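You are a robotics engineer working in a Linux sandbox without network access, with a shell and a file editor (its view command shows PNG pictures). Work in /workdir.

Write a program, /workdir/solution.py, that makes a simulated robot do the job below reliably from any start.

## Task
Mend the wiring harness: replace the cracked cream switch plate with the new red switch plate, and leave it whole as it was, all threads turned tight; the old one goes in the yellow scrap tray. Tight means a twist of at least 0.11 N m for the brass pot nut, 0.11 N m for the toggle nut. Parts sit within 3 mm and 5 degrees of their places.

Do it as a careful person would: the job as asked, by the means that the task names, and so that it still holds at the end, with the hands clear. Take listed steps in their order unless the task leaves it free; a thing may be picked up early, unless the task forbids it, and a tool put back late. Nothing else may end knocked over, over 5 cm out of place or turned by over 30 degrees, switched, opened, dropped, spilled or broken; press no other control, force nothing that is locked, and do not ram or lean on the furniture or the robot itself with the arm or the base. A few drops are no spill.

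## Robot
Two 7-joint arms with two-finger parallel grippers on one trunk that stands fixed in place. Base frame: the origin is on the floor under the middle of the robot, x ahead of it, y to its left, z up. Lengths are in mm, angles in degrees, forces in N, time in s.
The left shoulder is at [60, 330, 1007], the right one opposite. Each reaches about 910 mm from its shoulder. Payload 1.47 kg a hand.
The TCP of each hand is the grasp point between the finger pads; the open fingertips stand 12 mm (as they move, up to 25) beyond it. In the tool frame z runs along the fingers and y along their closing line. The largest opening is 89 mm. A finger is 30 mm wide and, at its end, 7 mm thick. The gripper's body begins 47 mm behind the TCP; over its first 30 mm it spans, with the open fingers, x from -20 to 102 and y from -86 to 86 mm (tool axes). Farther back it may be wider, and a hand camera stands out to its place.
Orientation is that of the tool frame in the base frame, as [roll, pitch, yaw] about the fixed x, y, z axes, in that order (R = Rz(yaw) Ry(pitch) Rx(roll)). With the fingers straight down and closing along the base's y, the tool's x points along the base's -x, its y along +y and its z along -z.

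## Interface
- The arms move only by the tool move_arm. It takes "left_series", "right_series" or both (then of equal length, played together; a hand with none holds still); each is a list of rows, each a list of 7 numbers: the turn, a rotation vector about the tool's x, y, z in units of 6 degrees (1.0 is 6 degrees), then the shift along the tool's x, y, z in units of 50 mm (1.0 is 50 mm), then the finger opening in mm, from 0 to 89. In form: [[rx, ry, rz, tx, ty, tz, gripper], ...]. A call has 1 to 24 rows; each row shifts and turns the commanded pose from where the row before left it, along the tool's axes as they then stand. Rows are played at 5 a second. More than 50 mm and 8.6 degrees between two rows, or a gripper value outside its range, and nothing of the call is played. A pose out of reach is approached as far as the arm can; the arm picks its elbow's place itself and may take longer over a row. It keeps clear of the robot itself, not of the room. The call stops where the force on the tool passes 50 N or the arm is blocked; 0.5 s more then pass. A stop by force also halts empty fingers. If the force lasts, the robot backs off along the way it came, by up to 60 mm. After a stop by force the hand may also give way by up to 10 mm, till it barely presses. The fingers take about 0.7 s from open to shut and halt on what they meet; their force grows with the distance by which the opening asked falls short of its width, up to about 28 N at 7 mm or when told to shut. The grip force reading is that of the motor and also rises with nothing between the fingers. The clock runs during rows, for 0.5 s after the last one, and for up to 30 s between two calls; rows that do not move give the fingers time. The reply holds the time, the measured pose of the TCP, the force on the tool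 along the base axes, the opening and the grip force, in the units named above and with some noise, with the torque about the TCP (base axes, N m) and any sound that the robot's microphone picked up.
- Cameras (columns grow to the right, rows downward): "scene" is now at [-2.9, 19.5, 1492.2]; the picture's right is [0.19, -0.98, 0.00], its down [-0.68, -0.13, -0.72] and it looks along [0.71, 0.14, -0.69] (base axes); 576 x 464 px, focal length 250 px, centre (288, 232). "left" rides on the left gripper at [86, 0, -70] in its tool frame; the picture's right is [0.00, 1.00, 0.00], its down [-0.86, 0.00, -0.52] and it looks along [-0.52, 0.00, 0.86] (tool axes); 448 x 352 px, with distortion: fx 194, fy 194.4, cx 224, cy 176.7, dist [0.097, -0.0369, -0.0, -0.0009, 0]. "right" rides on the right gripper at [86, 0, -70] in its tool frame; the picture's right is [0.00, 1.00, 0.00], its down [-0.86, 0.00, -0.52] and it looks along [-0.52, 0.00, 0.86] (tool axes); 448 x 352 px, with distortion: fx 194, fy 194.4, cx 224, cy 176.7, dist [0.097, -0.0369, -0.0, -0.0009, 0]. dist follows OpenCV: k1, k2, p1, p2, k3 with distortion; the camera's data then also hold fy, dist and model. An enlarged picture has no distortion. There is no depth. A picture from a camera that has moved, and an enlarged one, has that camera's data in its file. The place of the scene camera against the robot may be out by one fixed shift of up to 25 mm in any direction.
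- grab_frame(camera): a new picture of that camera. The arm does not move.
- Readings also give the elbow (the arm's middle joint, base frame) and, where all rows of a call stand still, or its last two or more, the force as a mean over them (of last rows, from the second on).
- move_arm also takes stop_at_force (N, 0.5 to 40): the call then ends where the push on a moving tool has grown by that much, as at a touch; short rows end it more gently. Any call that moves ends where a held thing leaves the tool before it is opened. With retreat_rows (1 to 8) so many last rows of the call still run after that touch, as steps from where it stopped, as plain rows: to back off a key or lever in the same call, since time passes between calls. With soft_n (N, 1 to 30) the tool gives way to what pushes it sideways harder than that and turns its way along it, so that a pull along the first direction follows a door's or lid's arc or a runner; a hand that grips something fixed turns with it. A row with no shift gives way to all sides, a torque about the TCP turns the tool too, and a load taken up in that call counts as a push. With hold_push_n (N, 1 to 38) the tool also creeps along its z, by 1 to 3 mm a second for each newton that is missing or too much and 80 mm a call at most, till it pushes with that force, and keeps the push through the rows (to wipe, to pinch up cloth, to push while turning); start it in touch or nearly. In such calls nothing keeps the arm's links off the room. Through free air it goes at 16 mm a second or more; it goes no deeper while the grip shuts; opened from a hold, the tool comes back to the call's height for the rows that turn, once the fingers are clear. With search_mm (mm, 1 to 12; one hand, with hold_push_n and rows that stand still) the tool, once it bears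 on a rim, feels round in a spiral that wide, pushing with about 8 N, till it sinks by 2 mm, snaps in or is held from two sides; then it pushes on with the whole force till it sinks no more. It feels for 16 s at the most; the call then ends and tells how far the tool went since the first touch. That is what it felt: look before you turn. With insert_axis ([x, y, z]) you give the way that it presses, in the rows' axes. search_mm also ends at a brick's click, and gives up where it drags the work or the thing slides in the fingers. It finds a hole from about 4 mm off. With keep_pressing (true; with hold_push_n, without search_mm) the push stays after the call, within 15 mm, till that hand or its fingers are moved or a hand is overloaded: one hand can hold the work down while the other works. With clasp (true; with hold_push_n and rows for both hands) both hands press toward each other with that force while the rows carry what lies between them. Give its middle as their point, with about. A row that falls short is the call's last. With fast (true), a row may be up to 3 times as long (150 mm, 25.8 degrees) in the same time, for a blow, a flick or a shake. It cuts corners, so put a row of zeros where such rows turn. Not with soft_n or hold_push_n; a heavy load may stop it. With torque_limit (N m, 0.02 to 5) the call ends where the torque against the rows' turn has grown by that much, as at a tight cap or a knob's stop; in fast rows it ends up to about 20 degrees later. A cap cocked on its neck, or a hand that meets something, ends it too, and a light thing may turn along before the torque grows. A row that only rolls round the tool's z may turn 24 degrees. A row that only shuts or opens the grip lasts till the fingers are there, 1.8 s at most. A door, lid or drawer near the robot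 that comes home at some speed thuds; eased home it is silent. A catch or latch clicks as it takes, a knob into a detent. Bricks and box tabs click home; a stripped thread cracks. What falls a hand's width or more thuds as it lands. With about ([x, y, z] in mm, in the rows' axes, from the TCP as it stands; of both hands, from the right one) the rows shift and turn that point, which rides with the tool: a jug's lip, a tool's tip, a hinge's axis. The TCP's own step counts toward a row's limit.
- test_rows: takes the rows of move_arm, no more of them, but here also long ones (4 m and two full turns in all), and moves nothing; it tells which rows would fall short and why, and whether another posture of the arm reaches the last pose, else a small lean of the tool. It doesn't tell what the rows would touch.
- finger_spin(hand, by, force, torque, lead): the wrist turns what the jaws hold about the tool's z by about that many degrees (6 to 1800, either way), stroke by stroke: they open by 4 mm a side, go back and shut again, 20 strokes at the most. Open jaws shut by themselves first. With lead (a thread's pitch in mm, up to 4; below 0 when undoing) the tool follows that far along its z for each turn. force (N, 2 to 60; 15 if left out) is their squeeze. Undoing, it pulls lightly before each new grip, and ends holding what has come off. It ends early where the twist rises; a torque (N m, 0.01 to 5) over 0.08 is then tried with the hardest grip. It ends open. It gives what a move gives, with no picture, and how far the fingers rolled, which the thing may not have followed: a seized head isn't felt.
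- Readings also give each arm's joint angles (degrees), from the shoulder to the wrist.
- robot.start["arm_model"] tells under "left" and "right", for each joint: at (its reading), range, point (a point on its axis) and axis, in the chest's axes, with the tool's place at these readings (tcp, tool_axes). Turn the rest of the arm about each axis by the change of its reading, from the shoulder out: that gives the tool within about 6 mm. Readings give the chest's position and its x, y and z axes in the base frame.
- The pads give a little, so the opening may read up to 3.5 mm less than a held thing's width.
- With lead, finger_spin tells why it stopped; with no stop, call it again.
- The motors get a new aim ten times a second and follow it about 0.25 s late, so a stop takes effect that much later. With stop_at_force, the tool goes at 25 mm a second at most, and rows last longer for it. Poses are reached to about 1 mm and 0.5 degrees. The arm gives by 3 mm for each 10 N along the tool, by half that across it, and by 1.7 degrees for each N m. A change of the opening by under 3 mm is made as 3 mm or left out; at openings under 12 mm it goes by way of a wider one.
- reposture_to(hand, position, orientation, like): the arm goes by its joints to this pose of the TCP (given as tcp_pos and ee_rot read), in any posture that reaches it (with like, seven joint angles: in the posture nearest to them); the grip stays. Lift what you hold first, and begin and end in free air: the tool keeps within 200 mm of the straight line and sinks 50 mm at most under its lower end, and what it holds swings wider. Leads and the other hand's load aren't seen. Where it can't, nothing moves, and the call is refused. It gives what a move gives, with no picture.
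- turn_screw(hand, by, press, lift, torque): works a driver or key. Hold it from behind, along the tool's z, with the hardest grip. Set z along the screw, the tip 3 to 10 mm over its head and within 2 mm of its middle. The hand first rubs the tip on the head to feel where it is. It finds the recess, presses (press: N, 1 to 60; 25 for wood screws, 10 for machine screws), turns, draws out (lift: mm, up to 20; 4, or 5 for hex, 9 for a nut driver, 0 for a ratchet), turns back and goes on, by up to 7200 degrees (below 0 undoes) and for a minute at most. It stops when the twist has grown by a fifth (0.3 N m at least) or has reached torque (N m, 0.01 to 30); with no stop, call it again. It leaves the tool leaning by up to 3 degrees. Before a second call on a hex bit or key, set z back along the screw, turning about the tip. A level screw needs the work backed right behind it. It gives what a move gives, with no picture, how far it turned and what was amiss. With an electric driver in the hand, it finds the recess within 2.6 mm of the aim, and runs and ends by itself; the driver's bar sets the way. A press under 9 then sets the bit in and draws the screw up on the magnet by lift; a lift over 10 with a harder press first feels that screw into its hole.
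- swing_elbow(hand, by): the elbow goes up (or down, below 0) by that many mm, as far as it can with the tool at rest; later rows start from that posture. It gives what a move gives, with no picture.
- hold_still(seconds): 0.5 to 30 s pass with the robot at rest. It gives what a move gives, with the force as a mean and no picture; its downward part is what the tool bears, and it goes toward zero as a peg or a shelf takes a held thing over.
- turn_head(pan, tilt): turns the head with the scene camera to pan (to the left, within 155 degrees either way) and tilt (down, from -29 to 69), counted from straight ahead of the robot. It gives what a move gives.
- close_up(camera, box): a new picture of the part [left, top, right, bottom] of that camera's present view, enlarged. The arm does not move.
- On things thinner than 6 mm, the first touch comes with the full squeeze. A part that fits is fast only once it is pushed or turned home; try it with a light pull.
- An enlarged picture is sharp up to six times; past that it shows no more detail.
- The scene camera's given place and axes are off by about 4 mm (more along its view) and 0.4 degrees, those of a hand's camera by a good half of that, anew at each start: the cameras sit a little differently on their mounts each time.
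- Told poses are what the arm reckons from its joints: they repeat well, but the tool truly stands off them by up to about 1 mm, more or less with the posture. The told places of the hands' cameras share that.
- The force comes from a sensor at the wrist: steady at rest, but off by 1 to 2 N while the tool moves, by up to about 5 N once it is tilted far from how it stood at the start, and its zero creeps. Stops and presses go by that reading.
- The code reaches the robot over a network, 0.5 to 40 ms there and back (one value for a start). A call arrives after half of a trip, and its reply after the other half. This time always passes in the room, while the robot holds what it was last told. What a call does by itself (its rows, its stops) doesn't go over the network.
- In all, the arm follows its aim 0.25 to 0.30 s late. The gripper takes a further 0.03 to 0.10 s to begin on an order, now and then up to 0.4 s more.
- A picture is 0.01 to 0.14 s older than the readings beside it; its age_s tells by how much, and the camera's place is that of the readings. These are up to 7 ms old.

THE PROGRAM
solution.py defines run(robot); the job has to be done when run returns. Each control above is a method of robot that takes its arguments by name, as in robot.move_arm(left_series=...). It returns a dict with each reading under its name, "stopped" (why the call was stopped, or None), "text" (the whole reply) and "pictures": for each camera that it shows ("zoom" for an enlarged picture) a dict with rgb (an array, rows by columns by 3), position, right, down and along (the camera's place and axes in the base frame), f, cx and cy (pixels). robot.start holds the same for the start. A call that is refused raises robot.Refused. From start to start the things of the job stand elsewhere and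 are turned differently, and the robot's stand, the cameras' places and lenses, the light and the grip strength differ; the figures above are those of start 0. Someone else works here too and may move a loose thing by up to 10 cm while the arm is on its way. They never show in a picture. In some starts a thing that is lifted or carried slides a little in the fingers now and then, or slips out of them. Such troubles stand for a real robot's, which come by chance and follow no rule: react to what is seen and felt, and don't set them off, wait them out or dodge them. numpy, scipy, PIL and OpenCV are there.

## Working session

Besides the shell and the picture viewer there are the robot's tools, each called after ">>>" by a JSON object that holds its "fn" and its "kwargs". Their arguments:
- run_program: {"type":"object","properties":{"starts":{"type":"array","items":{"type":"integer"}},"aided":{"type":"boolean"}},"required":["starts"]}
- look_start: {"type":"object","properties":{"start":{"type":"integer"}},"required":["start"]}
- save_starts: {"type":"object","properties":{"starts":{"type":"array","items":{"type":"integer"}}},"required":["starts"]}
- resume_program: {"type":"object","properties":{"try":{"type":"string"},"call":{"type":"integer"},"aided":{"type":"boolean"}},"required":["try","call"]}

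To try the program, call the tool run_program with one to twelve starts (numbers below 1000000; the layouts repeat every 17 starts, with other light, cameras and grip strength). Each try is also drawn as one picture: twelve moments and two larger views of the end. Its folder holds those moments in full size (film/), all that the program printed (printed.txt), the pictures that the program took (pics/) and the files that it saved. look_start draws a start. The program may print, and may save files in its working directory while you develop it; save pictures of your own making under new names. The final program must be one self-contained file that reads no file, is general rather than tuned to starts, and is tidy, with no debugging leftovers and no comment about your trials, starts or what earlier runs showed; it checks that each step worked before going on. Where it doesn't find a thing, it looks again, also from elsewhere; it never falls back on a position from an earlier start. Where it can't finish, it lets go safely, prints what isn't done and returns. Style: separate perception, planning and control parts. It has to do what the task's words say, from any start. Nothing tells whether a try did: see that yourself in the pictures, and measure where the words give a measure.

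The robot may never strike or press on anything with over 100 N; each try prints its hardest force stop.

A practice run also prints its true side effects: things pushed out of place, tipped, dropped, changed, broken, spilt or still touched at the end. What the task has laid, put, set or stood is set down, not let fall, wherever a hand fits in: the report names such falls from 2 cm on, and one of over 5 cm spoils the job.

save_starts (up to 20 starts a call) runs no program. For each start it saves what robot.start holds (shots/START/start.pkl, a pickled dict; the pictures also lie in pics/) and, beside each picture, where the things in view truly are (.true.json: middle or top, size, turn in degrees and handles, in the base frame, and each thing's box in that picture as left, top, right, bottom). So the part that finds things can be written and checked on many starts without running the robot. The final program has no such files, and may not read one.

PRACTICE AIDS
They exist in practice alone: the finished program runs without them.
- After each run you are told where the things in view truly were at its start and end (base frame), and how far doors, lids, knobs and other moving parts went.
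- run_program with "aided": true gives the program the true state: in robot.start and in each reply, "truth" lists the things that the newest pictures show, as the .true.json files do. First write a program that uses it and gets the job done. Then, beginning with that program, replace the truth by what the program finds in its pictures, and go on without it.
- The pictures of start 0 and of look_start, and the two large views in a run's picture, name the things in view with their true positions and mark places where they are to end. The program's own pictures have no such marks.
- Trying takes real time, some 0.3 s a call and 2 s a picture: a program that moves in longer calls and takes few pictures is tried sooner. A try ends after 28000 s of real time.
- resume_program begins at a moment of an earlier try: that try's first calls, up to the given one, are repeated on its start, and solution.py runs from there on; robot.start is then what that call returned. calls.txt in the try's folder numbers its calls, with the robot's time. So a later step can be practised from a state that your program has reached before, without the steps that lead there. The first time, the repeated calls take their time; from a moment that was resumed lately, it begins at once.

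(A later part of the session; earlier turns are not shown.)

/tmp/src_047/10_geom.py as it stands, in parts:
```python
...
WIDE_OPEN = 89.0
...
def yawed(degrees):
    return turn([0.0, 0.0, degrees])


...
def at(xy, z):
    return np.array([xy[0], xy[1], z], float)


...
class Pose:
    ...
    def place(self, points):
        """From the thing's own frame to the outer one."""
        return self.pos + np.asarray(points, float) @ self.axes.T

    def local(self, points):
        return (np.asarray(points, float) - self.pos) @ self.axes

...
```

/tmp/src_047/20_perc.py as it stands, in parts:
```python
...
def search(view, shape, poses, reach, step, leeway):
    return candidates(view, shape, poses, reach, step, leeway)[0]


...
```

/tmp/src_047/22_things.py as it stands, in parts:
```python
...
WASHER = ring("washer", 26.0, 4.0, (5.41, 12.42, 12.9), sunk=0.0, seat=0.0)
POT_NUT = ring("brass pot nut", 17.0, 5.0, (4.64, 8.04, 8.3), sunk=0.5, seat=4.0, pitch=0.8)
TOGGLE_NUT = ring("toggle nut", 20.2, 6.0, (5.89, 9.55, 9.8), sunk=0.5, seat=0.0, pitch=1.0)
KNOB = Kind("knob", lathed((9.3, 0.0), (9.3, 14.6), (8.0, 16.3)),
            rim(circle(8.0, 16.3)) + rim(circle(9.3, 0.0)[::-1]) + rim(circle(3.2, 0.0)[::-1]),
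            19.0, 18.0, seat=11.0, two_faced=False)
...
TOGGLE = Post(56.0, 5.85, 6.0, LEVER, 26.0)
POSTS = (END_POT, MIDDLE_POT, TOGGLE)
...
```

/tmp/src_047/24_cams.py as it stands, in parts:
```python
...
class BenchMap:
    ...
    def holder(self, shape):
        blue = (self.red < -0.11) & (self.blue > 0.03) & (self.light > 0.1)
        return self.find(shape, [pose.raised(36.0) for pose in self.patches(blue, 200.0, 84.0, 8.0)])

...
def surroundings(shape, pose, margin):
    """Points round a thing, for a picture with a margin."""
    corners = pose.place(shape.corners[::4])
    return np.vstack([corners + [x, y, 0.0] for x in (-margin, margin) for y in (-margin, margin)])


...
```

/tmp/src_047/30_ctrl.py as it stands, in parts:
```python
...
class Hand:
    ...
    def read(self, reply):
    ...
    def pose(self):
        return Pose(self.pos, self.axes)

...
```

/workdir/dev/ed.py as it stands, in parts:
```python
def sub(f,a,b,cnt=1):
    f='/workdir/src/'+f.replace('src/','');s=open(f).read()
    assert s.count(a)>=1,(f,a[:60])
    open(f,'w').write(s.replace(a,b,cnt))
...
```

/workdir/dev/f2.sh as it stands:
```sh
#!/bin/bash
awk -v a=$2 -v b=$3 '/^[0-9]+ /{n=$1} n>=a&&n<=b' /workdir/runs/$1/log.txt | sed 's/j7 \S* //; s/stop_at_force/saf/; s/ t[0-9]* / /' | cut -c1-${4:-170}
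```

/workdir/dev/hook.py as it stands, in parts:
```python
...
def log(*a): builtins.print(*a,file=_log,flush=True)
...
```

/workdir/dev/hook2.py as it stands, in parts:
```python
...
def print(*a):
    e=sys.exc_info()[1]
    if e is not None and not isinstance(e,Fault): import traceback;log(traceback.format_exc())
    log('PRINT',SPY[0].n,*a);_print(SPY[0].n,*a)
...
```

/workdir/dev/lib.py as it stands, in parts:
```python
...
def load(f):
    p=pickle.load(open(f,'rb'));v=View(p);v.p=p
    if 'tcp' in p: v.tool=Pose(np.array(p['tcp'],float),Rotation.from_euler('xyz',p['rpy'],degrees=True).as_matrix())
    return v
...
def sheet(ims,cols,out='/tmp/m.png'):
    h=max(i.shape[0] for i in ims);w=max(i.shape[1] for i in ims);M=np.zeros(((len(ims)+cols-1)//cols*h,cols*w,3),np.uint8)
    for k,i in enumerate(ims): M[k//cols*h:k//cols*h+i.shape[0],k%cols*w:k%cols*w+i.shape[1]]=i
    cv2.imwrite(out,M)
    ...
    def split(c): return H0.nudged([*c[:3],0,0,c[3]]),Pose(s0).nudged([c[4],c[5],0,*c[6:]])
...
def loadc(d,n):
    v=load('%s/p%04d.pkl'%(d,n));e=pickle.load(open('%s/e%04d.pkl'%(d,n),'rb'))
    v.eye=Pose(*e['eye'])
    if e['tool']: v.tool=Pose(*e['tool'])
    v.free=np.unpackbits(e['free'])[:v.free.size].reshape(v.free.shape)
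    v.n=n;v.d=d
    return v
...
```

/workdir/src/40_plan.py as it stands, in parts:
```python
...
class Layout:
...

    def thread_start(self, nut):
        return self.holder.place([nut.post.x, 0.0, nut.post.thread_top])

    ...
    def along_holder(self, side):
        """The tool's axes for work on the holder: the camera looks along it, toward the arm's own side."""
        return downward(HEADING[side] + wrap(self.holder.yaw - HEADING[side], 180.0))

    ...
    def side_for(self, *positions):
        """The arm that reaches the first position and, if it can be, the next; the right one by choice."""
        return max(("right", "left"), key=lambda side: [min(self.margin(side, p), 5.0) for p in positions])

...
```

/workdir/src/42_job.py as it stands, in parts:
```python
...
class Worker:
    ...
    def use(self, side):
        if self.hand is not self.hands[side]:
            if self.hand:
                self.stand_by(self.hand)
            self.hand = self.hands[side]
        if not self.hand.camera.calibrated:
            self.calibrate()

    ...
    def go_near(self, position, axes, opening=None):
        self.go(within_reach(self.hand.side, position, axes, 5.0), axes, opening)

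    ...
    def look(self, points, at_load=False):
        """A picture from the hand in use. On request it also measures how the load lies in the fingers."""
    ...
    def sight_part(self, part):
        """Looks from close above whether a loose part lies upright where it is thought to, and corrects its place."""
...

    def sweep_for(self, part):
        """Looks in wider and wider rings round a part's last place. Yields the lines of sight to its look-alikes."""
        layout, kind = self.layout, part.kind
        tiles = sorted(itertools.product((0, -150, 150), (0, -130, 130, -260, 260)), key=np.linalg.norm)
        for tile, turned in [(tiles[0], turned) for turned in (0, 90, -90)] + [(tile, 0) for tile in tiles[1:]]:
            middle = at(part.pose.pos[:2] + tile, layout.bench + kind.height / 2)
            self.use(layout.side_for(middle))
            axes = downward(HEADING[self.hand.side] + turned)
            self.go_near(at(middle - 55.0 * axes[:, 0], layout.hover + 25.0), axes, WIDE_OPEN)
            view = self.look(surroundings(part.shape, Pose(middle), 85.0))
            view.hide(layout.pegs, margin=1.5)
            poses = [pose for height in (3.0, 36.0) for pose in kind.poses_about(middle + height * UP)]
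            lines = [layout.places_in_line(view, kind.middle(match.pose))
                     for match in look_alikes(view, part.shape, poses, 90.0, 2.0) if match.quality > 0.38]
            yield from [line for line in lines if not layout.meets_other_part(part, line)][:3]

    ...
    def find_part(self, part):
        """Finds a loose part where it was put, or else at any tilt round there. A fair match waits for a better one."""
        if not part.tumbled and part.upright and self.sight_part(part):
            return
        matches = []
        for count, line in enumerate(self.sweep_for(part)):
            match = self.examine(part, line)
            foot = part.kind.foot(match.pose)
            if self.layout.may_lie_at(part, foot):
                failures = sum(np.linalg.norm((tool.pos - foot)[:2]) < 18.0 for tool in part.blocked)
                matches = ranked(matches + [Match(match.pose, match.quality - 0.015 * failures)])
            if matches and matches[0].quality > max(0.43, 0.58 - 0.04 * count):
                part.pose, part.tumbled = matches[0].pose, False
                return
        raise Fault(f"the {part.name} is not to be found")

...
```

>>> {"fn": "run_program", "kwargs": {"starts": [57,53,56,58]}}

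```text
start 57: the program ran to its end; ended at 1313 s after 805 calls; force stops 0; side effects: none; picture: runs/049_start57/film.png
truly, at the start (base frame, mm): new red switch plate middle [744.0, -71.0, 916.0], turned -83.0 degrees; black dress washer middle [640.0, -60.0, 946.0], turned -90.0 degrees; black dress washer middle [640.0, -114.0, 946.0], turned -90.0 degrees; dome knob middle [640.0, -60.0, 964.0], turned -90.0 degrees; dome knob middle [640.0, -114.0, 964.0], turned -90.0 degrees; toggle nut middle [640.0, -4.0, 947.0], turned -90.0 degrees; cracked cream switch plate middle [640.0, -60.0, 943.0], turned -90.0 degrees; scrap top [702.0, 116.0, 904.0], turned -90.0 degrees; harness holder middle [640.0, -60.0, 935.0], turned -90.0 degrees; yellow scrap tray middle [702.0, 116.0, 912.0], turned -90.0 degrees; peg board middle [702.0, -238.0, 910.0], turned -90.0 degrees
truly, at the end (base frame, mm): new red switch plate middle [638.0, -61.0, 943.0], turned -90.0 degrees; black dress washer middle [637.0, -61.0, 946.0], turned -91.0 degrees; brass pot nut middle [638.0, -61.0, 951.0], turned -88.0 degrees; dome knob middle [638.0, -61.0, 964.0], turned -90.0 degrees; dome knob middle [637.0, -115.0, 964.0], turned -90.0 degrees; toggle nut middle [638.0, -5.0, 947.0], turned -86.0 degrees; cracked cream switch plate middle [702.0, 113.0, 905.0], turned -1.0 degrees; scrap top [702.0, 115.0, 904.0], turned -90.0 degrees
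truly, parts that move: buffing wheel turns from 0 (shut) to 360 (open) degrees: 0 at the start, 0 to 0 on the way, 0 at the end
298 take off a washer: the washer does not lie where it was put
385 fit the new plate: it slipped out of the fingers
561 brass pot nut: tight with 0.20 N m
646 brass pot nut: tight with 0.22 N m
734 toggle nut: tight with 0.22 N m
805 Done.
clock 1313.3

start 53: the program ran to its end; ended at 4992 s after 1656 calls; force stops 0; side effects: none; picture: runs/049_start53/film.png
truly, at the start (base frame, mm): new red switch plate middle [648.0, -107.0, 916.0], turned -97.0 degrees; black dress washer middle [540.0, -110.0, 946.0], turned -90.0 degrees; black dress washer middle [540.0, -164.0, 946.0], turned -90.0 degrees; dome knob middle [540.0, -110.0, 964.0], turned -90.0 degrees; brass pot nut middle [540.0, -164.0, 951.0], turned -90.0 degrees; dome knob middle [540.0, -164.0, 964.0], turned -90.0 degrees; toggle nut middle [540.0, -54.0, 947.0], turned -90.0 degrees; cracked cream switch plate middle [540.0, -110.0, 943.0], turned -90.0 degrees; scrap top [600.0, 82.0, 904.0], turned -87.0 degrees; yellow scrap tray middle [600.0, 82.0, 912.0], turned -87.0 degrees; harness holder middle [540.0, -110.0, 935.0], turned -90.0 degrees; peg board middle [602.0, -288.0, 910.0], turned -90.0 degrees
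truly, at the end (base frame, mm): new red switch plate middle [648.0, -107.0, 916.0], turned -97.0 degrees; black dress washer middle [540.0, -110.0, 946.0], turned -90.0 degrees; black dress washer middle [539.0, -164.0, 946.0], turned -90.0 degrees; dome knob middle [540.0, -110.0, 964.0], turned -90.0 degrees; dome knob middle [539.0, -164.0, 965.0], turned -73.0 degrees; toggle nut middle [540.0, -54.0, 947.0], turned -90.0 degrees; cracked cream switch plate middle [540.0, -110.0, 943.0], turned -90.0 degrees; scrap top [600.0, 82.0, 904.0], turned -87.0 degrees; peg board middle [602.0, -288.0, 910.0], turned -90.0 degrees
truly, parts that move: buffing wheel turns from 0 (shut) to 360 (open) degrees: 0 at the start, 0 to 0 on the way, 0 at the end; cleaner lid turns from 0 (shut) to 105 (open) degrees: -0 at the start, -0 to -0 on the way, -0 at the end; cleaner start key slides from 0 (shut) to 2 (open) mm: -0 at the start, -0 to -0 on the way, -0 at the end
27 take off a knob: it slipped out of the fingers
170 take off a knob: the fingers closed to 0.0 mm where 19 mm were expected
389 take off a knob: the knob is not to be found
589 take off a knob: the knob is not to be found
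803 take off a knob: the knob is not to be found
1013 take off a knob: the knob is not to be found
1218 take off a knob: the knob is not to be found
1395 take off a knob: the fingers do not get down round the knob
1570 take off a knob: the right arm does not reach [ 667.  -49. 1007.]
1652 take off a knob: the right arm does not reach [ 430. -269. 1007.]
1656 Not done: take off a knob; take off a knob; take off a brass pot nut; take off a brass pot nut; take off a toggle nut; take off a washer; take off a washer; lay the old plate in the tray; fit the new plate; put back a washer; put back a washer; put back a brass pot nut; put back a brass pot nut; put back a toggle nut; put back a knob; put back a knob
clock 4992.1

start 56: the program ran to its end; ended at 1256 s after 815 calls; force stops 0; side effects: none; picture: runs/049_start56/film.png
truly, at the start (base frame, mm): new red switch plate middle [656.0, -102.0, 916.0], turned -100.0 degrees; black dress washer middle [540.0, -110.0, 946.0], turned -90.0 degrees; black dress washer middle [540.0, -164.0, 946.0], turned -90.0 degrees; brass pot nut middle [540.0, -110.0, 951.0], turned -90.0 degrees; dome knob middle [540.0, -110.0, 964.0], turned -90.0 degrees; brass pot nut middle [540.0, -164.0, 951.0], turned -90.0 degrees; dome knob middle [540.0, -164.0, 964.0], turned -90.0 degrees; toggle nut middle [540.0, -54.0, 947.0], turned -90.0 degrees; cracked cream switch plate middle [540.0, -110.0, 943.0], turned -90.0 degrees; scrap top [598.0, 76.0, 904.0], turned -104.0 degrees; yellow scrap tray middle [598.0, 76.0, 912.0], turned -104.0 degrees; harness holder middle [540.0, -110.0, 935.0], turned -90.0 degrees; peg board middle [602.0, -288.0, 910.0], turned -90.0 degrees
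truly, at the end (base frame, mm): new red switch plate middle [540.0, -109.0, 943.0], turned -90.0 degrees; black dress washer middle [541.0, -109.0, 946.0], turned -111.0 degrees; black dress washer middle [540.0, -163.0, 946.0], turned -91.0 degrees; brass pot nut middle [540.0, -109.0, 951.0], turned -79.0 degrees; dome knob middle [540.0, -109.0, 964.0], turned -90.0 degrees; brass pot nut middle [540.0, -163.0, 951.0], turned -87.0 degrees; dome knob middle [540.0, -163.0, 964.0], turned -81.0 degrees; toggle nut middle [540.0, -53.0, 947.0], turned -86.0 degrees; cracked cream switch plate middle [599.0, 77.0, 905.0], turned -14.0 degrees; scrap top [598.0, 76.0, 904.0], turned -104.0 degrees; peg board middle [602.0, -288.0, 910.0], turned -90.0 degrees
truly, parts that move: cleaner lid turns from 0 (shut) to 105 (open) degrees: -0 at the start, -0 to -0 on the way, -0 at the end
431 put back a brass pot nut: it slipped out of the fingers
540 brass pot nut: tight with 0.15 N m
634 brass pot nut: tight with 0.19 N m
714 toggle nut: tight with 0.21 N m
729 put back a knob: it slipped out of the fingers
815 Done.
clock 1255.6

start 58: the program ran to its end; ended at 1222 s after 789 calls; force stops 0; side effects: none; picture: runs/049_start58/film.png
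truly, at the start (base frame, mm): new red switch plate middle [584.0, -108.0, 916.0], turned -92.0 degrees; black dress washer middle [490.0, -110.0, 946.0], turned -90.0 degrees; black dress washer middle [490.0, -164.0, 946.0], turned -90.0 degrees; dome knob middle [490.0, -110.0, 964.0], turned -90.0 degrees; brass pot nut middle [490.0, -164.0, 951.0], turned -90.0 degrees; dome knob middle [490.0, -164.0, 964.0], turned -90.0 degrees; toggle nut middle [490.0, -54.0, 947.0], turned -90.0 degrees; cracked cream switch plate middle [490.0, -110.0, 943.0], turned -90.0 degrees; scrap top [542.0, 75.0, 904.0], turned -91.0 degrees; yellow scrap tray middle [542.0, 75.0, 912.0], turned -91.0 degrees; harness holder middle [490.0, -110.0, 935.0], turned -90.0 degrees; peg board middle [552.0, -288.0, 910.0], turned -90.0 degrees; plate rest middle [610.0, -109.0, 907.0], turned -92.0 degrees
truly, at the end (base frame, mm): new red switch plate middle [490.0, -111.0, 943.0], turned -90.0 degrees; black dress washer middle [490.0, -111.0, 946.0], turned -77.0 degrees; black dress washer middle [490.0, -165.0, 946.0], turned -106.0 degrees; brass pot nut middle [490.0, -111.0, 951.0], turned -85.0 degrees; dome knob middle [490.0, -111.0, 964.0], turned -91.0 degrees; dome knob middle [490.0, -165.0, 964.0], turned -90.0 degrees; toggle nut middle [490.0, -55.0, 947.0], turned -85.0 degrees; cracked cream switch plate middle [544.0, 74.0, 905.0], turned -1.0 degrees; scrap top [542.0, 75.0, 904.0], turned -91.0 degrees; peg board middle [552.0, -288.0, 910.0], turned -90.0 degrees; harness holder middle [490.0, -111.0, 935.0], turned -90.0 degrees
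truly, parts that move: buffing wheel turns from 0 (shut) to 360 (open) degrees: 0 at the start, 0 to 0 on the way, 0 at the end; cleaner start key slides from 0 (shut) to 2 (open) mm: -0 at the start, -0 to -0 on the way, -0 at the end; cleaner lid turns from 0 (shut) to 105 (open) degrees: -0 at the start, -0 to -0 on the way, -0 at the end
524 brass pot nut: tight with 0.17 N m
626 brass pot nut: tight with 0.16 N m
715 toggle nut: tight with 0.22 N m
789 Done.
clock 1222.3
```

```bash
cd /workdir; dev/f2.sh 049_start53 18 62 230 | grep -v "^[0-9]* pic" | cut -c1-200; grep -n "LOC\|PRINT" runs/049_start53/log.txt | head -40 | cut -c1-120
```

```text
18 r reposture_to  [604.5, -295.7, 1032.4] [180.0, -0.1, 89.8] F [0.1, 0.0, -0.2] Tz 0.0 op 88.7 0.1
  SEE find_peg_board find_oblong [ 600.65 -289.23  908.14] yaw -0.0 [ 0.  0. -0.] q0.94
STEP 19 take off a knob
20 r5  [539.5, -173.6, 1007.1] [180.0, 0.0, 90.1] F [0.1, 0.1, -0.2] Tz 0.0 op 29.3 0.1
  SEE sight_post search [ 539.25 -110.1   944.14] yaw 90.0 [0. 0. 0.] q0.82
22 r2  [539.2, -164.2, 1007.5] [180.0, 0.0, 90.1] F [-0.1, -0.1, -0.2] Tz 0.0 op 29.3 0.0
23 r reposture_to  [539.1, -164.3, 1007.3] [180.0, 0.0, 90.1] F [0.0, 0.0, -0.1] Tz 0.01 op 29.3 0.0
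24 r7 {'saf': 4.0} [539.6, -164.6, 981.7] [-179.9, 0.0, 90.1] F [0.1, 0.0, -0.2] Tz 0.0 op 29.3 0.1
25 r1  [539.9, -164.5, 981.8] [180.0, 0.0, 90.1] F [1.1, 0.1, 0.1] Tz 0.01 op 18.8 27.0
26 r2  [539.0, -164.7, 987.2] [-179.9, 0.0, 90.1] F [-0.1, -0.1, -0.6] Tz 0.0 op 18.8 26.9
     >> heard: pop
27 r6 {'saf': 8.0} [539.1, -163.9, 1000.2] [180.0, 0.0, 90.1] F [0.1, 0.2, -0.2] Tz 0.01 op 0.0 19.0
     >> stopped in row 6 (right hand): the held thing left the tool
PRINT 27 take off a knob: it slipped out of the fingers
28 r1  [539.0, -164.0, 1000.1] [180.0, 0.0, 90.1] F [0.1, 0.0, -0.2] Tz 0.0 op 0.0 19.8
29 r1  [539.0, -164.0, 1000.1] [180.0, 0.0, 90.1] F [0.1, 0.1, -0.2] Tz 0.0 op 8.0 0.1
30 r1  [538.7, -164.0, 1007.4] [180.0, 0.0, 90.1] F [-0.1, 0.1, -0.3] Tz 0.0 op 8.0 0.0
31 r2  [538.8, -164.0, 1007.2] [180.0, 0.0, 90.1] F [-0.1, 0.1, -0.4] Tz -0.01 op 8.0 0.0
32 r3  [538.3, -218.5, 1032.0] [-180.0, 0.0, 90.2] F [0.0, 0.1, -0.1] Tz 0.0 op 88.3 0.1
  ALIKE 33 12s [ 540 -156  938]/45/0.68 [ 538 -115  936]/0/0.59 [ 528 -234  936]/0/0.53 [ 572 -234  945]/89/0.50 [ 562 -197  912]/89/0.49 [ 530 -179  912]/89/0.48
34 r24  [529.9, -248.6, 1010.4] [-180.0, 0.1, -99.7] F [0.0, 0.1, -0.4] Tz 0.0 op 88.3 0.0
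35 r6  [527.8, -253.8, 1006.2] [180.0, 0.1, -139.1] F [0.1, 0.2, 0.0] Tz 0.0 op 88.3 0.1
37 r11  [527.8, -254.3, 1006.1] [179.9, 0.1, -59.0] F [0.2, 0.1, -0.2] Tz 0.0 op 88.3 0.1
  LOC 38 knob [ 526.47 -253.41  907.28] tilt 96 dir 80 q0.23
39 r8  [569.1, -254.4, 1006.0] [179.7, 0.2, -107.9] F [-0.1, 0.1, -0.1] Tz 0.01 op 88.3 0.1
41 r12  [569.2, -254.3, 1005.6] [-179.9, 0.1, -28.0] F [0.1, 0.0, 0.0] Tz 0.0 op 88.3 0.1
42 r reposture_to  [569.1, -254.2, 1006.8] [-179.9, 0.1, -28.0] F [0.1, 0.2, -0.3] Tz 0.0 op 88.3 0.0
  LOC 43 knob [ 572.87 -258.94  903.04] tilt 133 dir 155 q0.16
44 r6  [567.1, -190.5, 1007.4] [-180.0, 0.1, -60.8] F [0.0, 0.0, -0.1] Tz 0.01 op 88.3 0.0
46 r12  [566.9, -190.6, 1007.3] [180.0, 0.1, 19.2] F [0.1, 0.1, -0.1] Tz 0.0 op 88.3 0.1
  LOC 47 knob [ 572.19 -200.72  908.38] tilt 104 dir -1 q0.39
48 r22  [593.7, -164.0, 1032.3] [179.9, 0.1, 179.9] F [0.2, -0.1, -0.2] Tz 0.0 op 88.3 0.1
  ALIKE 49 14s [557 -81 905]/45/0.64 [ 537 -165  951]/135/0.62 [ 610 -239  938]/45/0.49 [ 515 -238  945]/89/0.47 [ 501 -191  945]/89/0.43 [ 569 -235  938]/45/0.42
50 r24  [614.8, -227.0, 1013.6] [-179.8, 0.0, -9.6] F [0.1, 0.2, 0.0] Tz 0.01 op 88.3 0.0
51 r10  [622.5, -251.1, 1005.8] [-180.0, -0.1, -80.7] F [0.0, -0.2, 0.0] Tz 0.0 op 88.3 0.0
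53 r12  [622.4, -251.2, 1005.6] [-180.0, -0.1, -0.4] F [0.1, 0.1, -0.2] Tz 0.0 op 88.3 0.0
54 r reposture_to  [622.8, -250.9, 1007.2] [-180.0, -0.1, -0.5] F [0.1, 0.1, -0.2] Tz 0.0 op 88.3 0.0
  LOC 55 knob [ 629.   -259.52  905.65] tilt 136 dir 75 q0.22
56 r19  [527.1, -253.3, 1007.5] [-180.0, 0.1, -139.5] F [0.1, -0.1, 0.0] Tz 0.0 op 88.3 0.1
58 r11  [527.1, -253.9, 1007.4] [-180.0, 0.1, -59.5] F [0.1, 0.1, -0.1] Tz 0.0 op 88.3 0.1
  LOC 59 knob [ 524.12 -258.33  907.97] tilt 127 dir 78 q0.19
60 r8  [510.6, -196.8, 1007.6] [-179.9, 0.0, -110.1] F [0.2, 0.0, 0.0] Tz 0.01 op 88.3 0.1
62 r24  [510.4, -197.3, 1007.1] [-179.9, 0.0, 76.9] F [0.2, 0.1, -0.2] Tz 0.0 op 88.3 0.0
42:PRINT 27 take off a knob: it slipped out of the fingers
55:  LOC 38 knob [ 526.47 -253.41  907.28] tilt 96 dir 80 q0.23
61:  LOC 43 knob [ 572.87 -258.94  903.04] tilt 133 dir 155 q0.16
66:  LOC 47 knob [ 572.19 -200.72  908.38] tilt 104 dir -1 q0.39
76:  LOC 55 knob [ 629.   -259.52  905.65] tilt 136 dir 75 q0.22
81:  LOC 59 knob [ 524.12 -258.33  907.97] tilt 127 dir 78 q0.19
87:  LOC 64 knob [ 505.71 -199.97  908.28] tilt 90 dir -0 q0.37
95:  LOC 70 knob [ 571.34 -201.2   910.68] tilt 86 dir -90 q0.40
100:  LOC 74 knob [548.19 -99.34 964.06] tilt 96 dir 57 q0.35
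105:  LOC 78 knob [ 527.69 -259.55  901.12] tilt 46 dir -128 q0.23
115:  LOC 86 knob [ 525.03 -310.29  911.02] tilt 91 dir -110 q0.19
120:  LOC 90 knob [ 526.16 -260.85  905.57] tilt 45 dir -125 q0.21
125:  LOC 94 knob [ 575.13 -258.59  904.53] tilt 134 dir 101 q0.15
133:  LOC 100 knob [531.29 -91.92 941.01] tilt 42 dir 52 q0.28
139:  LOC 105 knob [572.62 -19.03 912.89] tilt 89 dir 89 q0.36
144:  LOC 109 knob [507.97 -19.37 908.47] tilt 104 dir 90 q0.38
152:  LOC 115 knob [ 313.24 -107.49  908.39] tilt 133 dir -180 q0.07
160:  LOC 121 knob [ 634.56 -155.15  920.8 ] tilt 47 dir -180 q0.23
165:  LOC 125 knob [ 656.36 -150.57  927.47] tilt 105 dir -7 q0.22
170:  LOC 129 knob [ 656.59 -112.76  918.54] tilt 86 dir -3 q0.20
180:  LOC 137 knob [ 452.12 -238.01  911.18] tilt 89 dir 90 q0.18
191:  LOC 145 knob [ 610.16 -252.34  910.04] tilt 61 dir 90 q0.24
196:  LOC 149 knob [ 573.11 -311.06  910.4 ] tilt 85 dir -0 q0.14
201:  LOC 153 knob [ 771.92 -374.    899.74] tilt 92 dir 102 q0.34
209:  LOC 159 knob [781.74 -89.98 902.19] tilt 92 dir -107 q0.28
214:  LOC 163 knob [779.87 -20.99 917.13] tilt 82 dir -5 q0.45
222:PRINT 170 take off a knob: the fingers closed to 0.0 mm where 19 mm were expected
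233:  LOC 179 knob [780.86 -85.55 903.58] tilt 118 dir 33 q0.29
238:  LOC 183 knob [ 712.56 -128.13  908.64] tilt 94 dir -9 q0.32
243:  LOC 187 knob [721.64 -30.77 908.44] tilt 50 dir 81 q0.38
252:  LOC 194 knob [780.3  -85.6  903.89] tilt 112 dir 36 q0.29
257:  LOC 198 knob [779.87 -29.03 914.96] tilt 82 dir -6 q0.35
262:  LOC 202 knob [779.12 -53.62 906.06] tilt 80 dir -5 q0.28
271:  LOC 209 knob [717.31 -82.24 911.28] tilt 90 dir -7 q0.37
276:  LOC 213 knob [ 715.99 -101.46  909.98] tilt 94 dir -6 q0.36
281:  LOC 217 knob [723.35 -30.82 907.  ] tilt 93 dir -7 q0.38
289:  LOC 223 knob [ 694.46 -251.49  903.97] tilt 91 dir -0 q0.37
294:  LOC 227 knob [ 700.53 -198.74  906.8 ] tilt 85 dir -5 q0.35
299:  LOC 231 knob [ 695.82 -156.59  907.17] tilt 75 dir -98 q0.17
325:  LOC 251 knob [740.19 174.02 908.23] tilt 60 dir -90 q0.18
```

```bash
cd /workdir; awk '/^[0-9]+ /{n=$1} n>=1564&&n<=1570 || n>=1647&&n<=1652' runs/049_start53/log.txt | grep -v "pic \|ALIKE" | sed 's/ F .*op/ op/' | cut -c1-170; echo; dev/f2.sh 049_start57 283 312 130 | sed 's/ F .*op/ op/'; cat dev/lib.py | head -60; cat dev/im.py
```

```text
1564 r18  t4735 [642.1, -50.6, 1006.9] [179.8, 0.0, -40.2] j7 85.7 op 88.3 0.0
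1566 r12  t4738 [642.2, -50.4, 1006.1] [180.0, -0.1, 39.7] j7 7.9 op 88.3 0.2
  LOC 1567 knob [648.48 -47.94 922.15] tilt 41 dir -174 q0.25
1568 r12  t4742 [649.0, -52.4, 1006.2] [-179.9, -0.1, 17.6] j7 30.5 op 88.3 0.0
     >> right hand out of reach, approached as far as the arm can: row 4 (row 4: joint 1 at its end (1 is at the shoulder); short by 3.0 mm and 7.0 degrees)
1569 r9  t4744 [659.8, -56.4, 1005.8] [-178.6, -0.5, -26.5] j7 72.8 op 88.3 0.0
1570 r3  t4745 [659.8, -56.4, 1005.7] [-178.7, -0.5, -28.0] j7 74.3 op 88.3 0.0
     >> right hand out of reach, approached as far as the arm can: row 1 (row 1: joint 1 at its end (1 is at the shoulder); short by 5.0 mm and 6.0 degrees)
PRINT 1570 take off a knob: the right arm does not reach [ 667.  -49. 1007.]
1648 r12  t4978 [285.1, -268.8, 1007.2] [179.9, 0.1, -121.2] j7 -143.3 op 88.3 0.1
  LOC 1649 knob [ 289.27 -273.6   922.64] tilt 93 dir 178 q0.13
1650 r5  t4982 [420.3, -269.5, 1007.0] [-179.8, 0.1, -102.9] j7 -175.4 op 88.3 0.0
     >> right hand out of reach, approached as far as the arm can: row 4 (row 4: the arm would meet the robot's body; short by 9.0 mm and 1.0 degrees)
1651 r2  t4984 [421.6, -268.7, 1007.1] [-179.8, 0.1, -102.9] j7 -175.2 op 88.3 0.0
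     >> right hand out of reach, approached as far as the arm can: row 1 (row 1: the arm would meet the robot's body; short by 9.0 mm and 1.0 degrees)
1652 r2  t4984 [421.6, -268.8, 1007.1] [-179.8, 0.1, -102.9] j7 -175.2 op 88.3 0.0
     >> right hand out of reach, approached as far as the arm can: row 1 (row 1: joint 7 at its end (1 is at the shoulder); short by 8.0 mm and 1.0 degrees)
PRINT 1652 take off a knob: the right arm does not reach [ 430. -269. 1007.]
STEP 1652 withdraw

283 r7 {'saf': 2.0} [638.6, -60.5, 968.9] [-180.0, 0.1, 89.7] op 32.0 0.0
     >> stopped in row 6 (right hand): touch
284 r1  [638.5, -60.6, 969.7] [-180.0, 0.1, 89.7] op 32.0 0.0
285 r1  [638.6, -60.6, 969.8] [-180.0, 0.1, 89.7] op 25.9 27.9
286 r6 {'saf': 8.0} [638.5, -60.6, 982.2] [-180.0, 0.1, 89.7] op 25.9 27.8
287 r4 {'saf': 8.0} [638.9, -60.8, 1000.2] [-180.0, 0.0, 89.7] op 25.9 27.4
288 r1  [639.0, -59.9, 1006.8] [-180.0, 0.1, 89.7] op 25.9 28.0
289 r2  [638.7, -60.8, 1007.2] [-180.0, 0.1, 89.7] op 25.9 28.1
290 r8  [609.3, -337.6, 1007.4] [-180.0, 0.0, 89.7] op 25.9 27.9
291 r12 {'saf': 5.0} [609.8, -337.5, 950.6] [-180.0, 0.0, 89.7] op 25.9 28.2
292 r7 {'saf': 3.0} [609.5, -337.4, 931.5] [-179.9, 0.1, 89.7] op 25.9 28.1
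293 r15 {'saf': 2.0} [609.9, -337.4, 925.7] [-180.0, 0.0, 89.7] op 25.9 27.8
     >> stopped in row 9 (right hand): touch
294 r1  [609.9, -337.4, 925.7] [-180.0, 0.0, 89.7] op 25.9 28.1
295 r1  [609.9, -337.4, 925.6] [-180.0, 0.0, 89.7] op 34.9 0.0
296 r3  [609.0, -337.3, 956.9] [-180.0, 0.0, 89.7] op 34.9 0.0
297 r2  [609.2, -337.2, 959.8] [-180.0, 0.0, 89.7] op 34.9 0.1
298 pic right
  SEE sight_part search [ 609.46 -333.95  904.11] yaw 0.0 [0. 0. 0.] q0.66
PRINT 298 take off a washer: the washer does not lie where it was put
299 r1  [609.3, -337.2, 959.8] [-180.0, 0.0, 89.7] op 42.8 0.1
300 r3  [608.7, -337.4, 990.0] [-180.0, 0.0, 89.7] op 42.8 0.1
301 r2  [609.5, -337.5, 1007.2] [-180.0, 0.0, 89.7] op 42.8 0.1
302 r1  [609.5, -337.5, 1007.3] [-180.0, 0.0, 89.7] op 36.0 0.0
303 r10 {'saf': 5.0} [609.5, -337.2, 959.5] [-179.9, 0.0, 89.7] op 35.6 0.1
304 pic right
  SEE sight_part search [ 609.5  -333.93  904.25] yaw 0.0 [0. 0. 0.] q0.68
305 r3  [609.0, -337.4, 990.1] [-180.0, 0.0, 89.7] op 36.0 0.1
306 r2  [609.6, -337.9, 1007.4] [-180.0, 0.0, 89.7] op 36.0 0.0
307 r3  [609.1, -392.7, 1031.8] [-180.0, 0.1, 89.7] op 88.9 0.0
308 pic right
  ALIKE 308 15s [ 610 -337  903]/29/0.86 [ 647 -377  904]/59/0.60 [ 699 -377  904]/59/0.52 [ 645 -418  903]/29/0.49 [ 689 -418  90
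309 r24  [610.2, -346.3, 1010.5] [-180.0, 0.1, -98.6] op 88.9 0.0
310 r6  [609.7, -336.5, 1005.4] [180.0, 0.1, -138.1] op 88.9 0.0
311 r reposture_to  [610.0, -335.5, 1006.5] [-179.9, 0.2, -138.0] op 88.9 0.2
312 pic right
import pickle,glob,sys,json,time
for _f in sorted(glob.glob('/workdir/src/[012]*.py')): exec(open(_f).read())
np.set_printoptions(precision=2,suppress=True,linewidth=200)
def load(f):
    p=pickle.load(open(f,'rb'));v=View(p);v.p=p
    if 'tcp' in p: v.tool=Pose(np.array(p['tcp'],float),Rotation.from_euler('xyz',p['rpy'],degrees=True).as_matrix())
    return v
def draw(v,items,sc=2,text=''):
    im=cv2.resize(v.rgb[...,::-1].astype(np.uint8),None,fx=sc,fy=sc,interpolation=cv2.INTER_CUBIC)
    for shape,pose in items:
        _,px,_=v.edge_lines(shape,pose,5/sc+2)
        for p,s in zip(px,v.shows(px)): cv2.circle(im,tuple(int(x) for x in np.clip(((p+.5)*sc-.5)*16,-1e5,1e5)),12,(0,255,0) if s else (255,0,255),-1,cv2.LINE_AA,4)
    cv2.putText(im,text,(3,14),0,0.45,(0,255,255),1)
    return im
def sheet(ims,cols,out='/tmp/m.png'):
    h=max(i.shape[0] for i in ims);w=max(i.shape[1] for i in ims);M=np.zeros(((len(ims)+cols-1)//cols*h,cols*w,3),np.uint8)
    for k,i in enumerate(ims): M[k//cols*h:k//cols*h+i.shape[0],k%cols*w:k%cols*w+i.shape[1]]=i
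    cv2.imwrite(out,M)
HS={0:(590,-10),3:(590,-10),1:(440,-10),2:(540,-110),5:(540,-110),8:(540,-110),4:(490,-60),6:(640,-60),7:(490,-110),16:(490,-110),9:(640,-10),10:(540,-60),11:(590,-60),12:(540,-10),13:(440,-110),14:(590,-160),15:(490,40)}
def calib(vs,sh,H):
    ms=[fit(v,sh,best_of(scan(v,sh,[H],8,1)).pose,[3,3,3,.3,.3,1]).pose for v in vs]
    H0=Pose(np.mean([m.pos for m in ms],axis=0),ms[0].axes)
    H0=Pose(H0.pos,yawed(H0.yaw))
    s0=np.mean([v.tool.local(m.pos)-v.tool.local(H0.pos) for v,m in zip(vs,ms)],axis=0)*[1,1,0]
    def split(c): return H0.nudged([*c[:3],0,0,c[3]]),Pose(s0).nudged([c[4],c[5],0,*c[6:]])
    def poses(c):
        h,s=split(c);return [v.tool.carrying(s).carrying(h.seen_from(v.tool)) for v in vs]
    c=align(vs,sh,poses,[3,3,3,1,3,3,.3,.3,.2],4)
    return split(c)
def corrected(v,shift):
    v.eye=v.tool.carrying(v.eye.seen_from(v.tool).seen_from(shift));return v
import re,os
def loadc(d,n):
    v=load('%s/p%04d.pkl'%(d,n));e=pickle.load(open('%s/e%04d.pkl'%(d,n),'rb'))
    v.eye=Pose(*e['eye'])
    if e['tool']: v.tool=Pose(*e['tool'])
    v.free=np.unpackbits(e['free'])[:v.free.size].reshape(v.free.shape)
    v.n=n;v.d=d
    return v
def sees(d,who):
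    out=[];n=None
    for ln in open(d+'/log.txt'):
        m=re.match(r'(\d+) pic',ln)
        if m: n=int(m[1])
        m=re.match(r'  SEE (\w+) (\w+) \[([^\]]*)\] yaw (\S+) \[([^\]]*)\] q(\S+)',ln)
        if m and m[1]==who: out.append((n,np.array(m[3].split(),float),float(m[4]),float(m[6])))
    return out
def truth_near(v,p,r=12):
    c=[t for t in v.p['truth'] or [] if 'centre' in t and np.linalg.norm(np.array(t['centre'][:2])-p[:2])<r and any(k in t['name'] for k in('knob','nut','washer'))]
    return c
def fitc(v,c,r,z):
    x=np.array([c[0],c[1],r])
    for w in (5,4,2.5,2,2):
        a=np.linspace(0,2*np.pi,120,endpoint=False)
        f=lambda x:v.project(np.c_[x[0]+x[2]*np.cos(a),x[1]+x[2]*np.sin(a),np.full(120,z)])
        px=f(x);t=unit(np.roll(px,-1,0)-np.roll(px,1,0));nm=t[:,::-1]*[1,-1]
        o=v.nearest_edges(px,nm,w);ok=np.isfinite(o)
        J=np.stack([((f(x+0.01*e)-px)*nm).sum(1)/.01 for e in np.eye(3)],1)
        s=np.zeros(3)
        for _ in range(5):
import sys,cv2,numpy as np,glob
d=sys.argv[1];cols=int(sys.argv[2]);sc=float(sys.argv[3])
ims=[]
for n in sys.argv[4:]:
    f=glob.glob('/workdir/runs/%s/pics/%03d_*.png'%(d,int(n)))[0]
    im=cv2.resize(cv2.imread(f),None,fx=sc,fy=sc,interpolation=cv2.INTER_CUBIC if sc>1 else cv2.INTER_AREA)
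    cv2.putText(im,n,(3,14),0,0.45,(0,255,0),1);ims.append(im)
h=max(i.shape[0] for i in ims);w=max(i.shape[1] for i in ims)
M=np.zeros(((len(ims)+cols-1)//cols*h,cols*w,3),np.uint8)
for k,i in enumerate(ims): M[k//cols*h:k//cols*h+i.shape[0],k%cols*w:k%cols*w+i.shape[1]]=i
cv2.imwrite('/tmp/m.png',M)
```

```bash
cd /workdir; python3 - <<'EOF'
exec(open('dev/lib.py').read())
ims=[cv2.imread('runs/049_start57/v%04d.jpg'%n) for n in (298,304)]
v=load('runs/049_start57/p0298.pkl');ims.append(v.rgb[...,::-1].astype(np.uint8))
ims+= [load('runs/049_start53/p%04d.pkl'%n).rgb[...,::-1].astype(np.uint8) for n in (33,49)]
ims=[cv2.resize(i,(380,299),interpolation=cv2.INTER_AREA) for i in ims]
sheet(ims,3)
EOF
grep -h "SEE sight_part" runs/04[569]_start*/log.txt | sed 's/.*q//' | sort -n | awk '{a[int($1*20)]++} END{for(k=0;k<20;k++) if(a[k]) print k/20,a[k]}'; dev/f2.sh 049_start57 313 325 130 | sed 's/ F .*op/ op/'
```

```text
0 2
0.05 2
0.65 4
0.7 1
0.85 7
0.9 81
0.95 117
313 r11  [610.1, -336.1, 1006.5] [-180.0, 0.1, -57.7] op 88.9 0.0
314 pic right
  LOC 314 washer [ 609.27 -337.22  901.92] tilt 0 dir 149 q0.67
315 r20  [609.2, -337.2, 1006.8] [179.9, 0.1, 89.9] op 35.6 0.1
316 r10 {'saf': 5.0} [609.1, -337.2, 961.4] [179.9, 0.1, 89.8] op 35.6 0.0
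317 r2  [609.3, -337.7, 961.2] [179.9, 0.1, 89.8] op 35.6 0.1
318 r reposture_to  [609.1, -336.8, 961.2] [179.9, 0.1, 89.8] op 35.6 0.0
319 r12 {'saf': 3.0} [609.3, -336.7, 927.2] [179.9, 0.1, 89.8] op 35.6 0.0
320 r7 {'saf': 2.0} [609.3, -336.7, 924.2] [179.9, 0.1, 89.8] op 35.6 0.1
     >> stopped in row 5 (right hand): touch
321 r1  [609.4, -336.9, 925.3] [179.9, 0.1, 89.8] op 35.6 0.0
322 r1  [609.4, -336.9, 925.3] [179.9, 0.1, 89.8] op 25.9 27.8
323 r6 {'saf': 8.0} [609.2, -336.7, 937.8] [179.8, 0.1, 89.8] op 25.9 28.4
324 r4 {'saf': 8.0} [609.1, -337.3, 955.6] [179.9, 0.1, 89.8] op 25.9 28.1
325 r1 {'saf': 5.0} [609.3, -337.7, 950.5] [179.9, 0.1, 89.8] op 25.9 28.1
```

View /tmp/m.png

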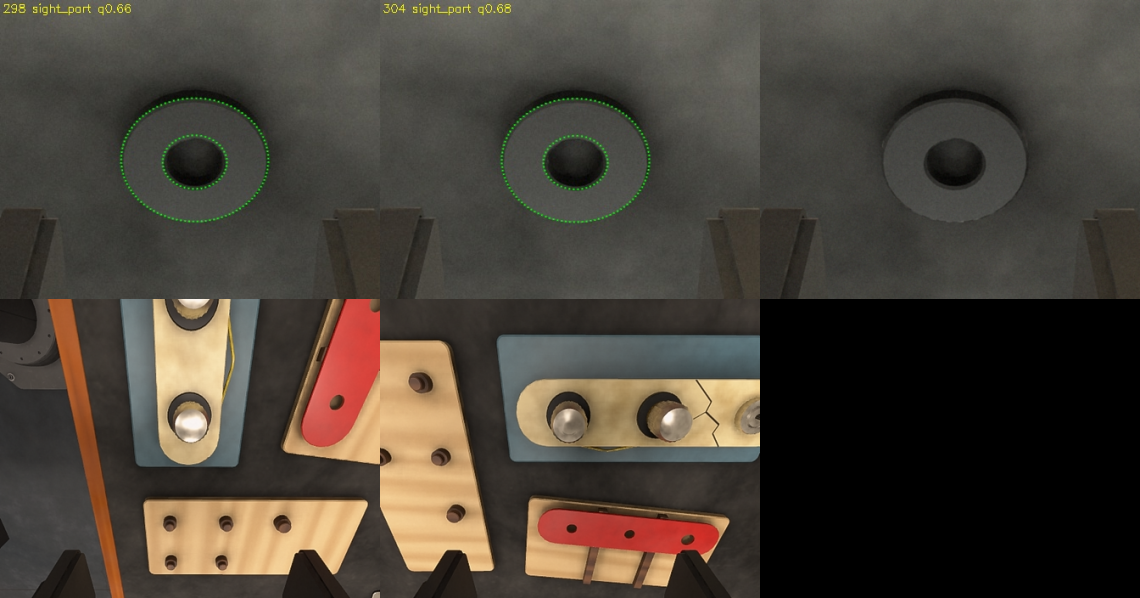

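```bash
cd /workdir; cat > dev/onp.py <<'EOF'
exec(open('/workdir/dev/lib.py').read())
import collections
R=collections.defaultdict(list)
def q(v,H,kind,post,zs,shape):
    ps=[Pose(H.place([post.x,0,z])) for z in zs]
    m=search(v,shape,ps,2.5,0.6,[1,1,0.7,3,3,0]);return m
for d in sorted(glob.glob('/workdir/runs/04[569]_start*')):
    step=None;cnt=collections.Counter();n=None;seen=set()
    for ln in open(d+'/log.txt'):
        if ln.startswith('STEP'): step=' '.join(ln.split()[2:]);cnt[step]+=1
        m=re.match(r'(\d+) pic',ln)
        if m:n=int(m[1])
        m=re.match(r'  SEE sight_post \w+ \[([^\]]*)\] yaw (\S+)',ln)
        if m and (step,cnt[step]) not in seen:
            seen.add((step,cnt[step]))
            H=Pose(np.array(m[1].split(),float),yawed(float(m[2])));v=loadc(d,n)
            post=TOGGLE if 'toggle' in step else POSTS[cnt[step]-1]
            T={'take off a knob':[(KNOB,[12],'yes')],'take off a brass pot nut':[(KNOB,[12],'no'),(POT_NUT,[4],'yes')],
               'take off a toggle nut':[(TOGGLE_NUT,[0],'yes')],'take off a washer':[(POT_NUT,[9],'no'),(WASHER,[0,9],'yes')],
               'put back a washer':[(WASHER,[0,9],'no')],'put back a brass pot nut':[(POT_NUT,[9],'no2'),(WASHER,[0,9],'yes2')],
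               'put back a toggle nut':[(TOGGLE_NUT,[6],'no')],'put back a knob':[(KNOB,[12],'no2')]}[step]
            for kind,zs,tag in T:
                for nm,sh in (('face',kind.face),('shape',kind.shape)):
                    m=q(v,H,kind,post,zs,sh);R[kind.name,nm,tag].append((m.quality,H.local(m.pose.pos)[2]))
for k in sorted(R):
    a=np.array(R[k]);print(k,len(a),'q',np.percentile(a[:,0],[0,10,50,90,100]),'z',a[:,1].min().round(1),a[:,1].max().round(1))
EOF
time python3 dev/onp.py
```

```text
('brass pot nut', 'face', 'no') 30 q [0.2  0.22 0.23 0.28 0.28] z 8.9 9.3
('brass pot nut', 'face', 'no2') 30 q [0.26 0.27 0.31 0.36 0.37] z 8.8 9.2
('brass pot nut', 'face', 'yes') 30 q [0.58 0.59 0.62 0.65 0.67] z 4.1 4.6
('brass pot nut', 'shape', 'no') 30 q [0.16 0.16 0.18 0.22 0.24] z 8.4 9.2
('brass pot nut', 'shape', 'no2') 30 q [0.19 0.21 0.25 0.28 0.3 ] z 8.9 9.2
('brass pot nut', 'shape', 'yes') 30 q [0.58 0.59 0.62 0.65 0.67] z 4.1 4.8
('knob', 'face', 'no') 30 q [0.04 0.07 0.12 0.14 0.18] z 11.3 12.1
('knob', 'face', 'no2') 30 q [0.01 0.03 0.08 0.16 0.21] z 11.8 12.1
('knob', 'face', 'yes') 31 q [0.67 0.71 0.8  0.86 0.92] z 11.4 12.4
('knob', 'shape', 'no') 30 q [0.12 0.14 0.18 0.21 0.24] z 11.2 12.4
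('knob', 'shape', 'no2') 30 q [0.1  0.15 0.2  0.28 0.29] z 11.8 12.2
('knob', 'shape', 'yes') 31 q [0.71 0.78 0.82 0.86 0.87] z 11.5 12.7
('toggle nut', 'face', 'no') 15 q [0.12 0.15 0.18 0.23 0.24] z 5.8 6.2
('toggle nut', 'face', 'yes') 15 q [0.46 0.5  0.53 0.57 0.58] z -0.4 0.1
('toggle nut', 'shape', 'no') 15 q [0.1  0.1  0.13 0.18 0.19] z 5.8 6.2
('toggle nut', 'shape', 'yes') 15 q [0.48 0.48 0.52 0.56 0.56] z -0.4 0.3
('washer', 'face', 'no') 30 q [0.13 0.15 0.17 0.21 0.25] z -0.1 9.0
('washer', 'face', 'yes') 30 q [0.41 0.49 0.59 0.68 0.7 ] z 0.1 1.2
('washer', 'face', 'yes2') 30 q [0.54 0.57 0.65 0.72 0.76] z 0.1 0.6
('washer', 'shape', 'no') 30 q [0.09 0.1  0.13 0.16 0.17] z -0.2 9.1
('washer', 'shape', 'yes') 30 q [0.64 0.67 0.72 0.77 0.78] z -0.2 1.7
('washer', 'shape', 'yes2') 30 q [0.68 0.7  0.73 0.78 0.82] z 0.1 1.1
real	0m35.366s
user	0m34.449s
sys	0m0.798s
```

```bash
cd /workdir; cat > /tmp/e.py <<'EOF'
exec(open('/workdir/dev/ed.py').read())
sub('42_job.py','''    def sweep_for(self, part):''','''    def sight_part_on_post(self, part):
        """Looks whether a part that was lost near its post has fallen back onto it, and corrects its place."""
        layout, seat = self.layout, self.layout.seat(part)
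        if np.linalg.norm(part.pose.pos - seat) > 150.0:
            return False
        self.use(layout.side_for(seat))
        axes = layout.along_holder(self.hand.side)
        self.go_near(at(seat - 10.0 * axes[:, 0], layout.hover), axes, WIDE_OPEN)
        poses = [Pose(seat), Pose(layout.thread_start(part))]
        view = self.look(surroundings(part.shape, poses[1], 12.0))
        match = search(view, part.shape, poses, 2.5, 0.6, [1, 1, 0.7, 4, 4, 0])
        if match.quality > 0.42:
            part.pose, part.tumbled = match.pose, False
        return match.quality > 0.42

    def sweep_for(self, part):''')
sub('42_job.py','''        """Finds a loose part where it was put, or else at any tilt round there. A fair match waits for a better one."""
        if not part.tumbled and part.upright and self.sight_part(part):
            return
''','''        """Finds a loose part where it was put or on its post, or else at any tilt round there.

        A fair match waits for a better one.
        """
        if not part.tumbled and part.upright and self.sight_part(part) or self.sight_part_on_post(part):
            return
''')
sub('40_plan.py','''    def thread_start(self, nut):
        return self.holder.place([nut.post.x, 0.0, nut.post.thread_top])''','''    def thread_start(self, part):
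        return self.holder.place([part.post.x, 0.0, part.post.thread_top])''')
EOF
python3 /tmp/e.py; sed -i 's/\[12\]/[11,9]/g; s/POT_NUT,\[9\]/POT_NUT,[4,9]/g; s/POT_NUT,\[4\]/POT_NUT,[4,9]/; s/TOGGLE_NUT,\[[06]\]/TOGGLE_NUT,[0,6]/g; s/0.7,3,3,0/0.7,4,4,0/; s/(.face.,kind.face),//; s/kind.shape)):/kind.shape),):/' dev/onp.py; python3 dev/onp.py; cat dev/inj.py
```

```text
('brass pot nut', 'shape', 'no') 30 q [0.17 0.18 0.19 0.26 0.32] z 3.6 9.1
('brass pot nut', 'shape', 'no2') 30 q [0.21 0.23 0.26 0.28 0.31] z 3.7 9.2
('brass pot nut', 'shape', 'yes') 30 q [0.58 0.59 0.62 0.65 0.67] z 4.1 7.5
('knob', 'shape', 'no') 30 q [0.13 0.14 0.18 0.21 0.22] z 8.7 11.3
('knob', 'shape', 'no2') 30 q [0.13 0.16 0.19 0.24 0.25] z 9.0 11.3
('knob', 'shape', 'yes') 31 q [0.75 0.78 0.82 0.86 0.87] z 10.7 12.1
('toggle nut', 'shape', 'no') 15 q [0.13 0.14 0.17 0.2  0.21] z -0.2 6.0
('toggle nut', 'shape', 'yes') 15 q [0.48 0.48 0.52 0.56 0.56] z -0.4 0.3
('washer', 'shape', 'no') 30 q [0.08 0.1  0.13 0.16 0.17] z -0.2 9.1
('washer', 'shape', 'yes') 30 q [0.64 0.67 0.72 0.77 0.78] z -0.2 1.7
('washer', 'shape', 'yes2') 30 q [0.68 0.7  0.73 0.78 0.82] z 0.1 1.1

# ---- dev: deliberate drops, to practise the recovery ----
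import random
def drop(job,part,rng):
    L,h=job.layout,job.hand
    spot=L.free_spot(h.side,part); u=rng.choice([rng.uniform(0,1),rng.uniform(0.6,1.1)])
    p=L.holder.pos*(1-u)+spot*u+[rng.uniform(-10,25),0,0]
    p[0]=max(p[0],L.holder.pos[0]+5)
    lean=rng.choice(LEANS if part.kind is KNOB else [-20,0,0,20,35]); ax=downward(HEADING[h.side]+rng.uniform(-80,20),lean)
    z=L.hover+2 if u<0.75 else L.hover-rng.uniform(0,55)
    job.go_near(at(p,z),ax)
    h.aim_opening=part.width+12; h.move(h.aim+[rng.uniform(-3,6),rng.uniform(-5,5),0],rest=4)
    log('DROP',SPY[0].n,part.name,p,lean)
def mytruth(part,near):
    c=[t for t in SPY[0].truth if 'centre' in t and part.name.split()[-1] in t['name']]
    return min(c,key=lambda t:np.linalg.norm(np.array(t['centre'])-near),default=None)
def cycle(job,part,rng,state):
    if part in LOST or SPY[0].n>MAXN: return
    if job.faults>=6:
        print('LOST',part.name);LOST.append(part);return
    if not state.get('dropped'):
        if job.load is not part: job.pick_loose(part)
        drop(job,part,rng);state['dropped']=SPY[0].n;raise Fault('(drop)')
    job.pick_loose(part)
    job.look(surroundings(part.shape,job.hand.pose.carrying(job.grip),6),at_load=True)
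    t=mytruth(part,job.hand.pos);print('OK',part.name,SPY[0].n-state['dropped'],'calls; tilt',t and t['tilt'])
def steps(job):
    L=job.layout;rng=random.Random(str(job.robot.start['right_tcp_pos'])+SEED)
    S=[("find",job.get_bearings,())]
    for k in PARTS:
        part=L.parts[k]
        S+=[("take off",lambda part:SPY[0].n<MAXN and job.take_off(part),(part,))]
        S+=[("cycle",cycle,(job,part,rng,{})) for _ in range(CYCLES[part.kind.name.split()[-1]])]
        S+=[("aside",lambda:job.load and job.set_aside(),())]
    return S
Job.steps=steps
Job.TRIES=7;LOST=[]

_sf=Job.sweep_for
Job.sweep_for=lambda job,part:itertools.islice(_sf(job,part),8)
```

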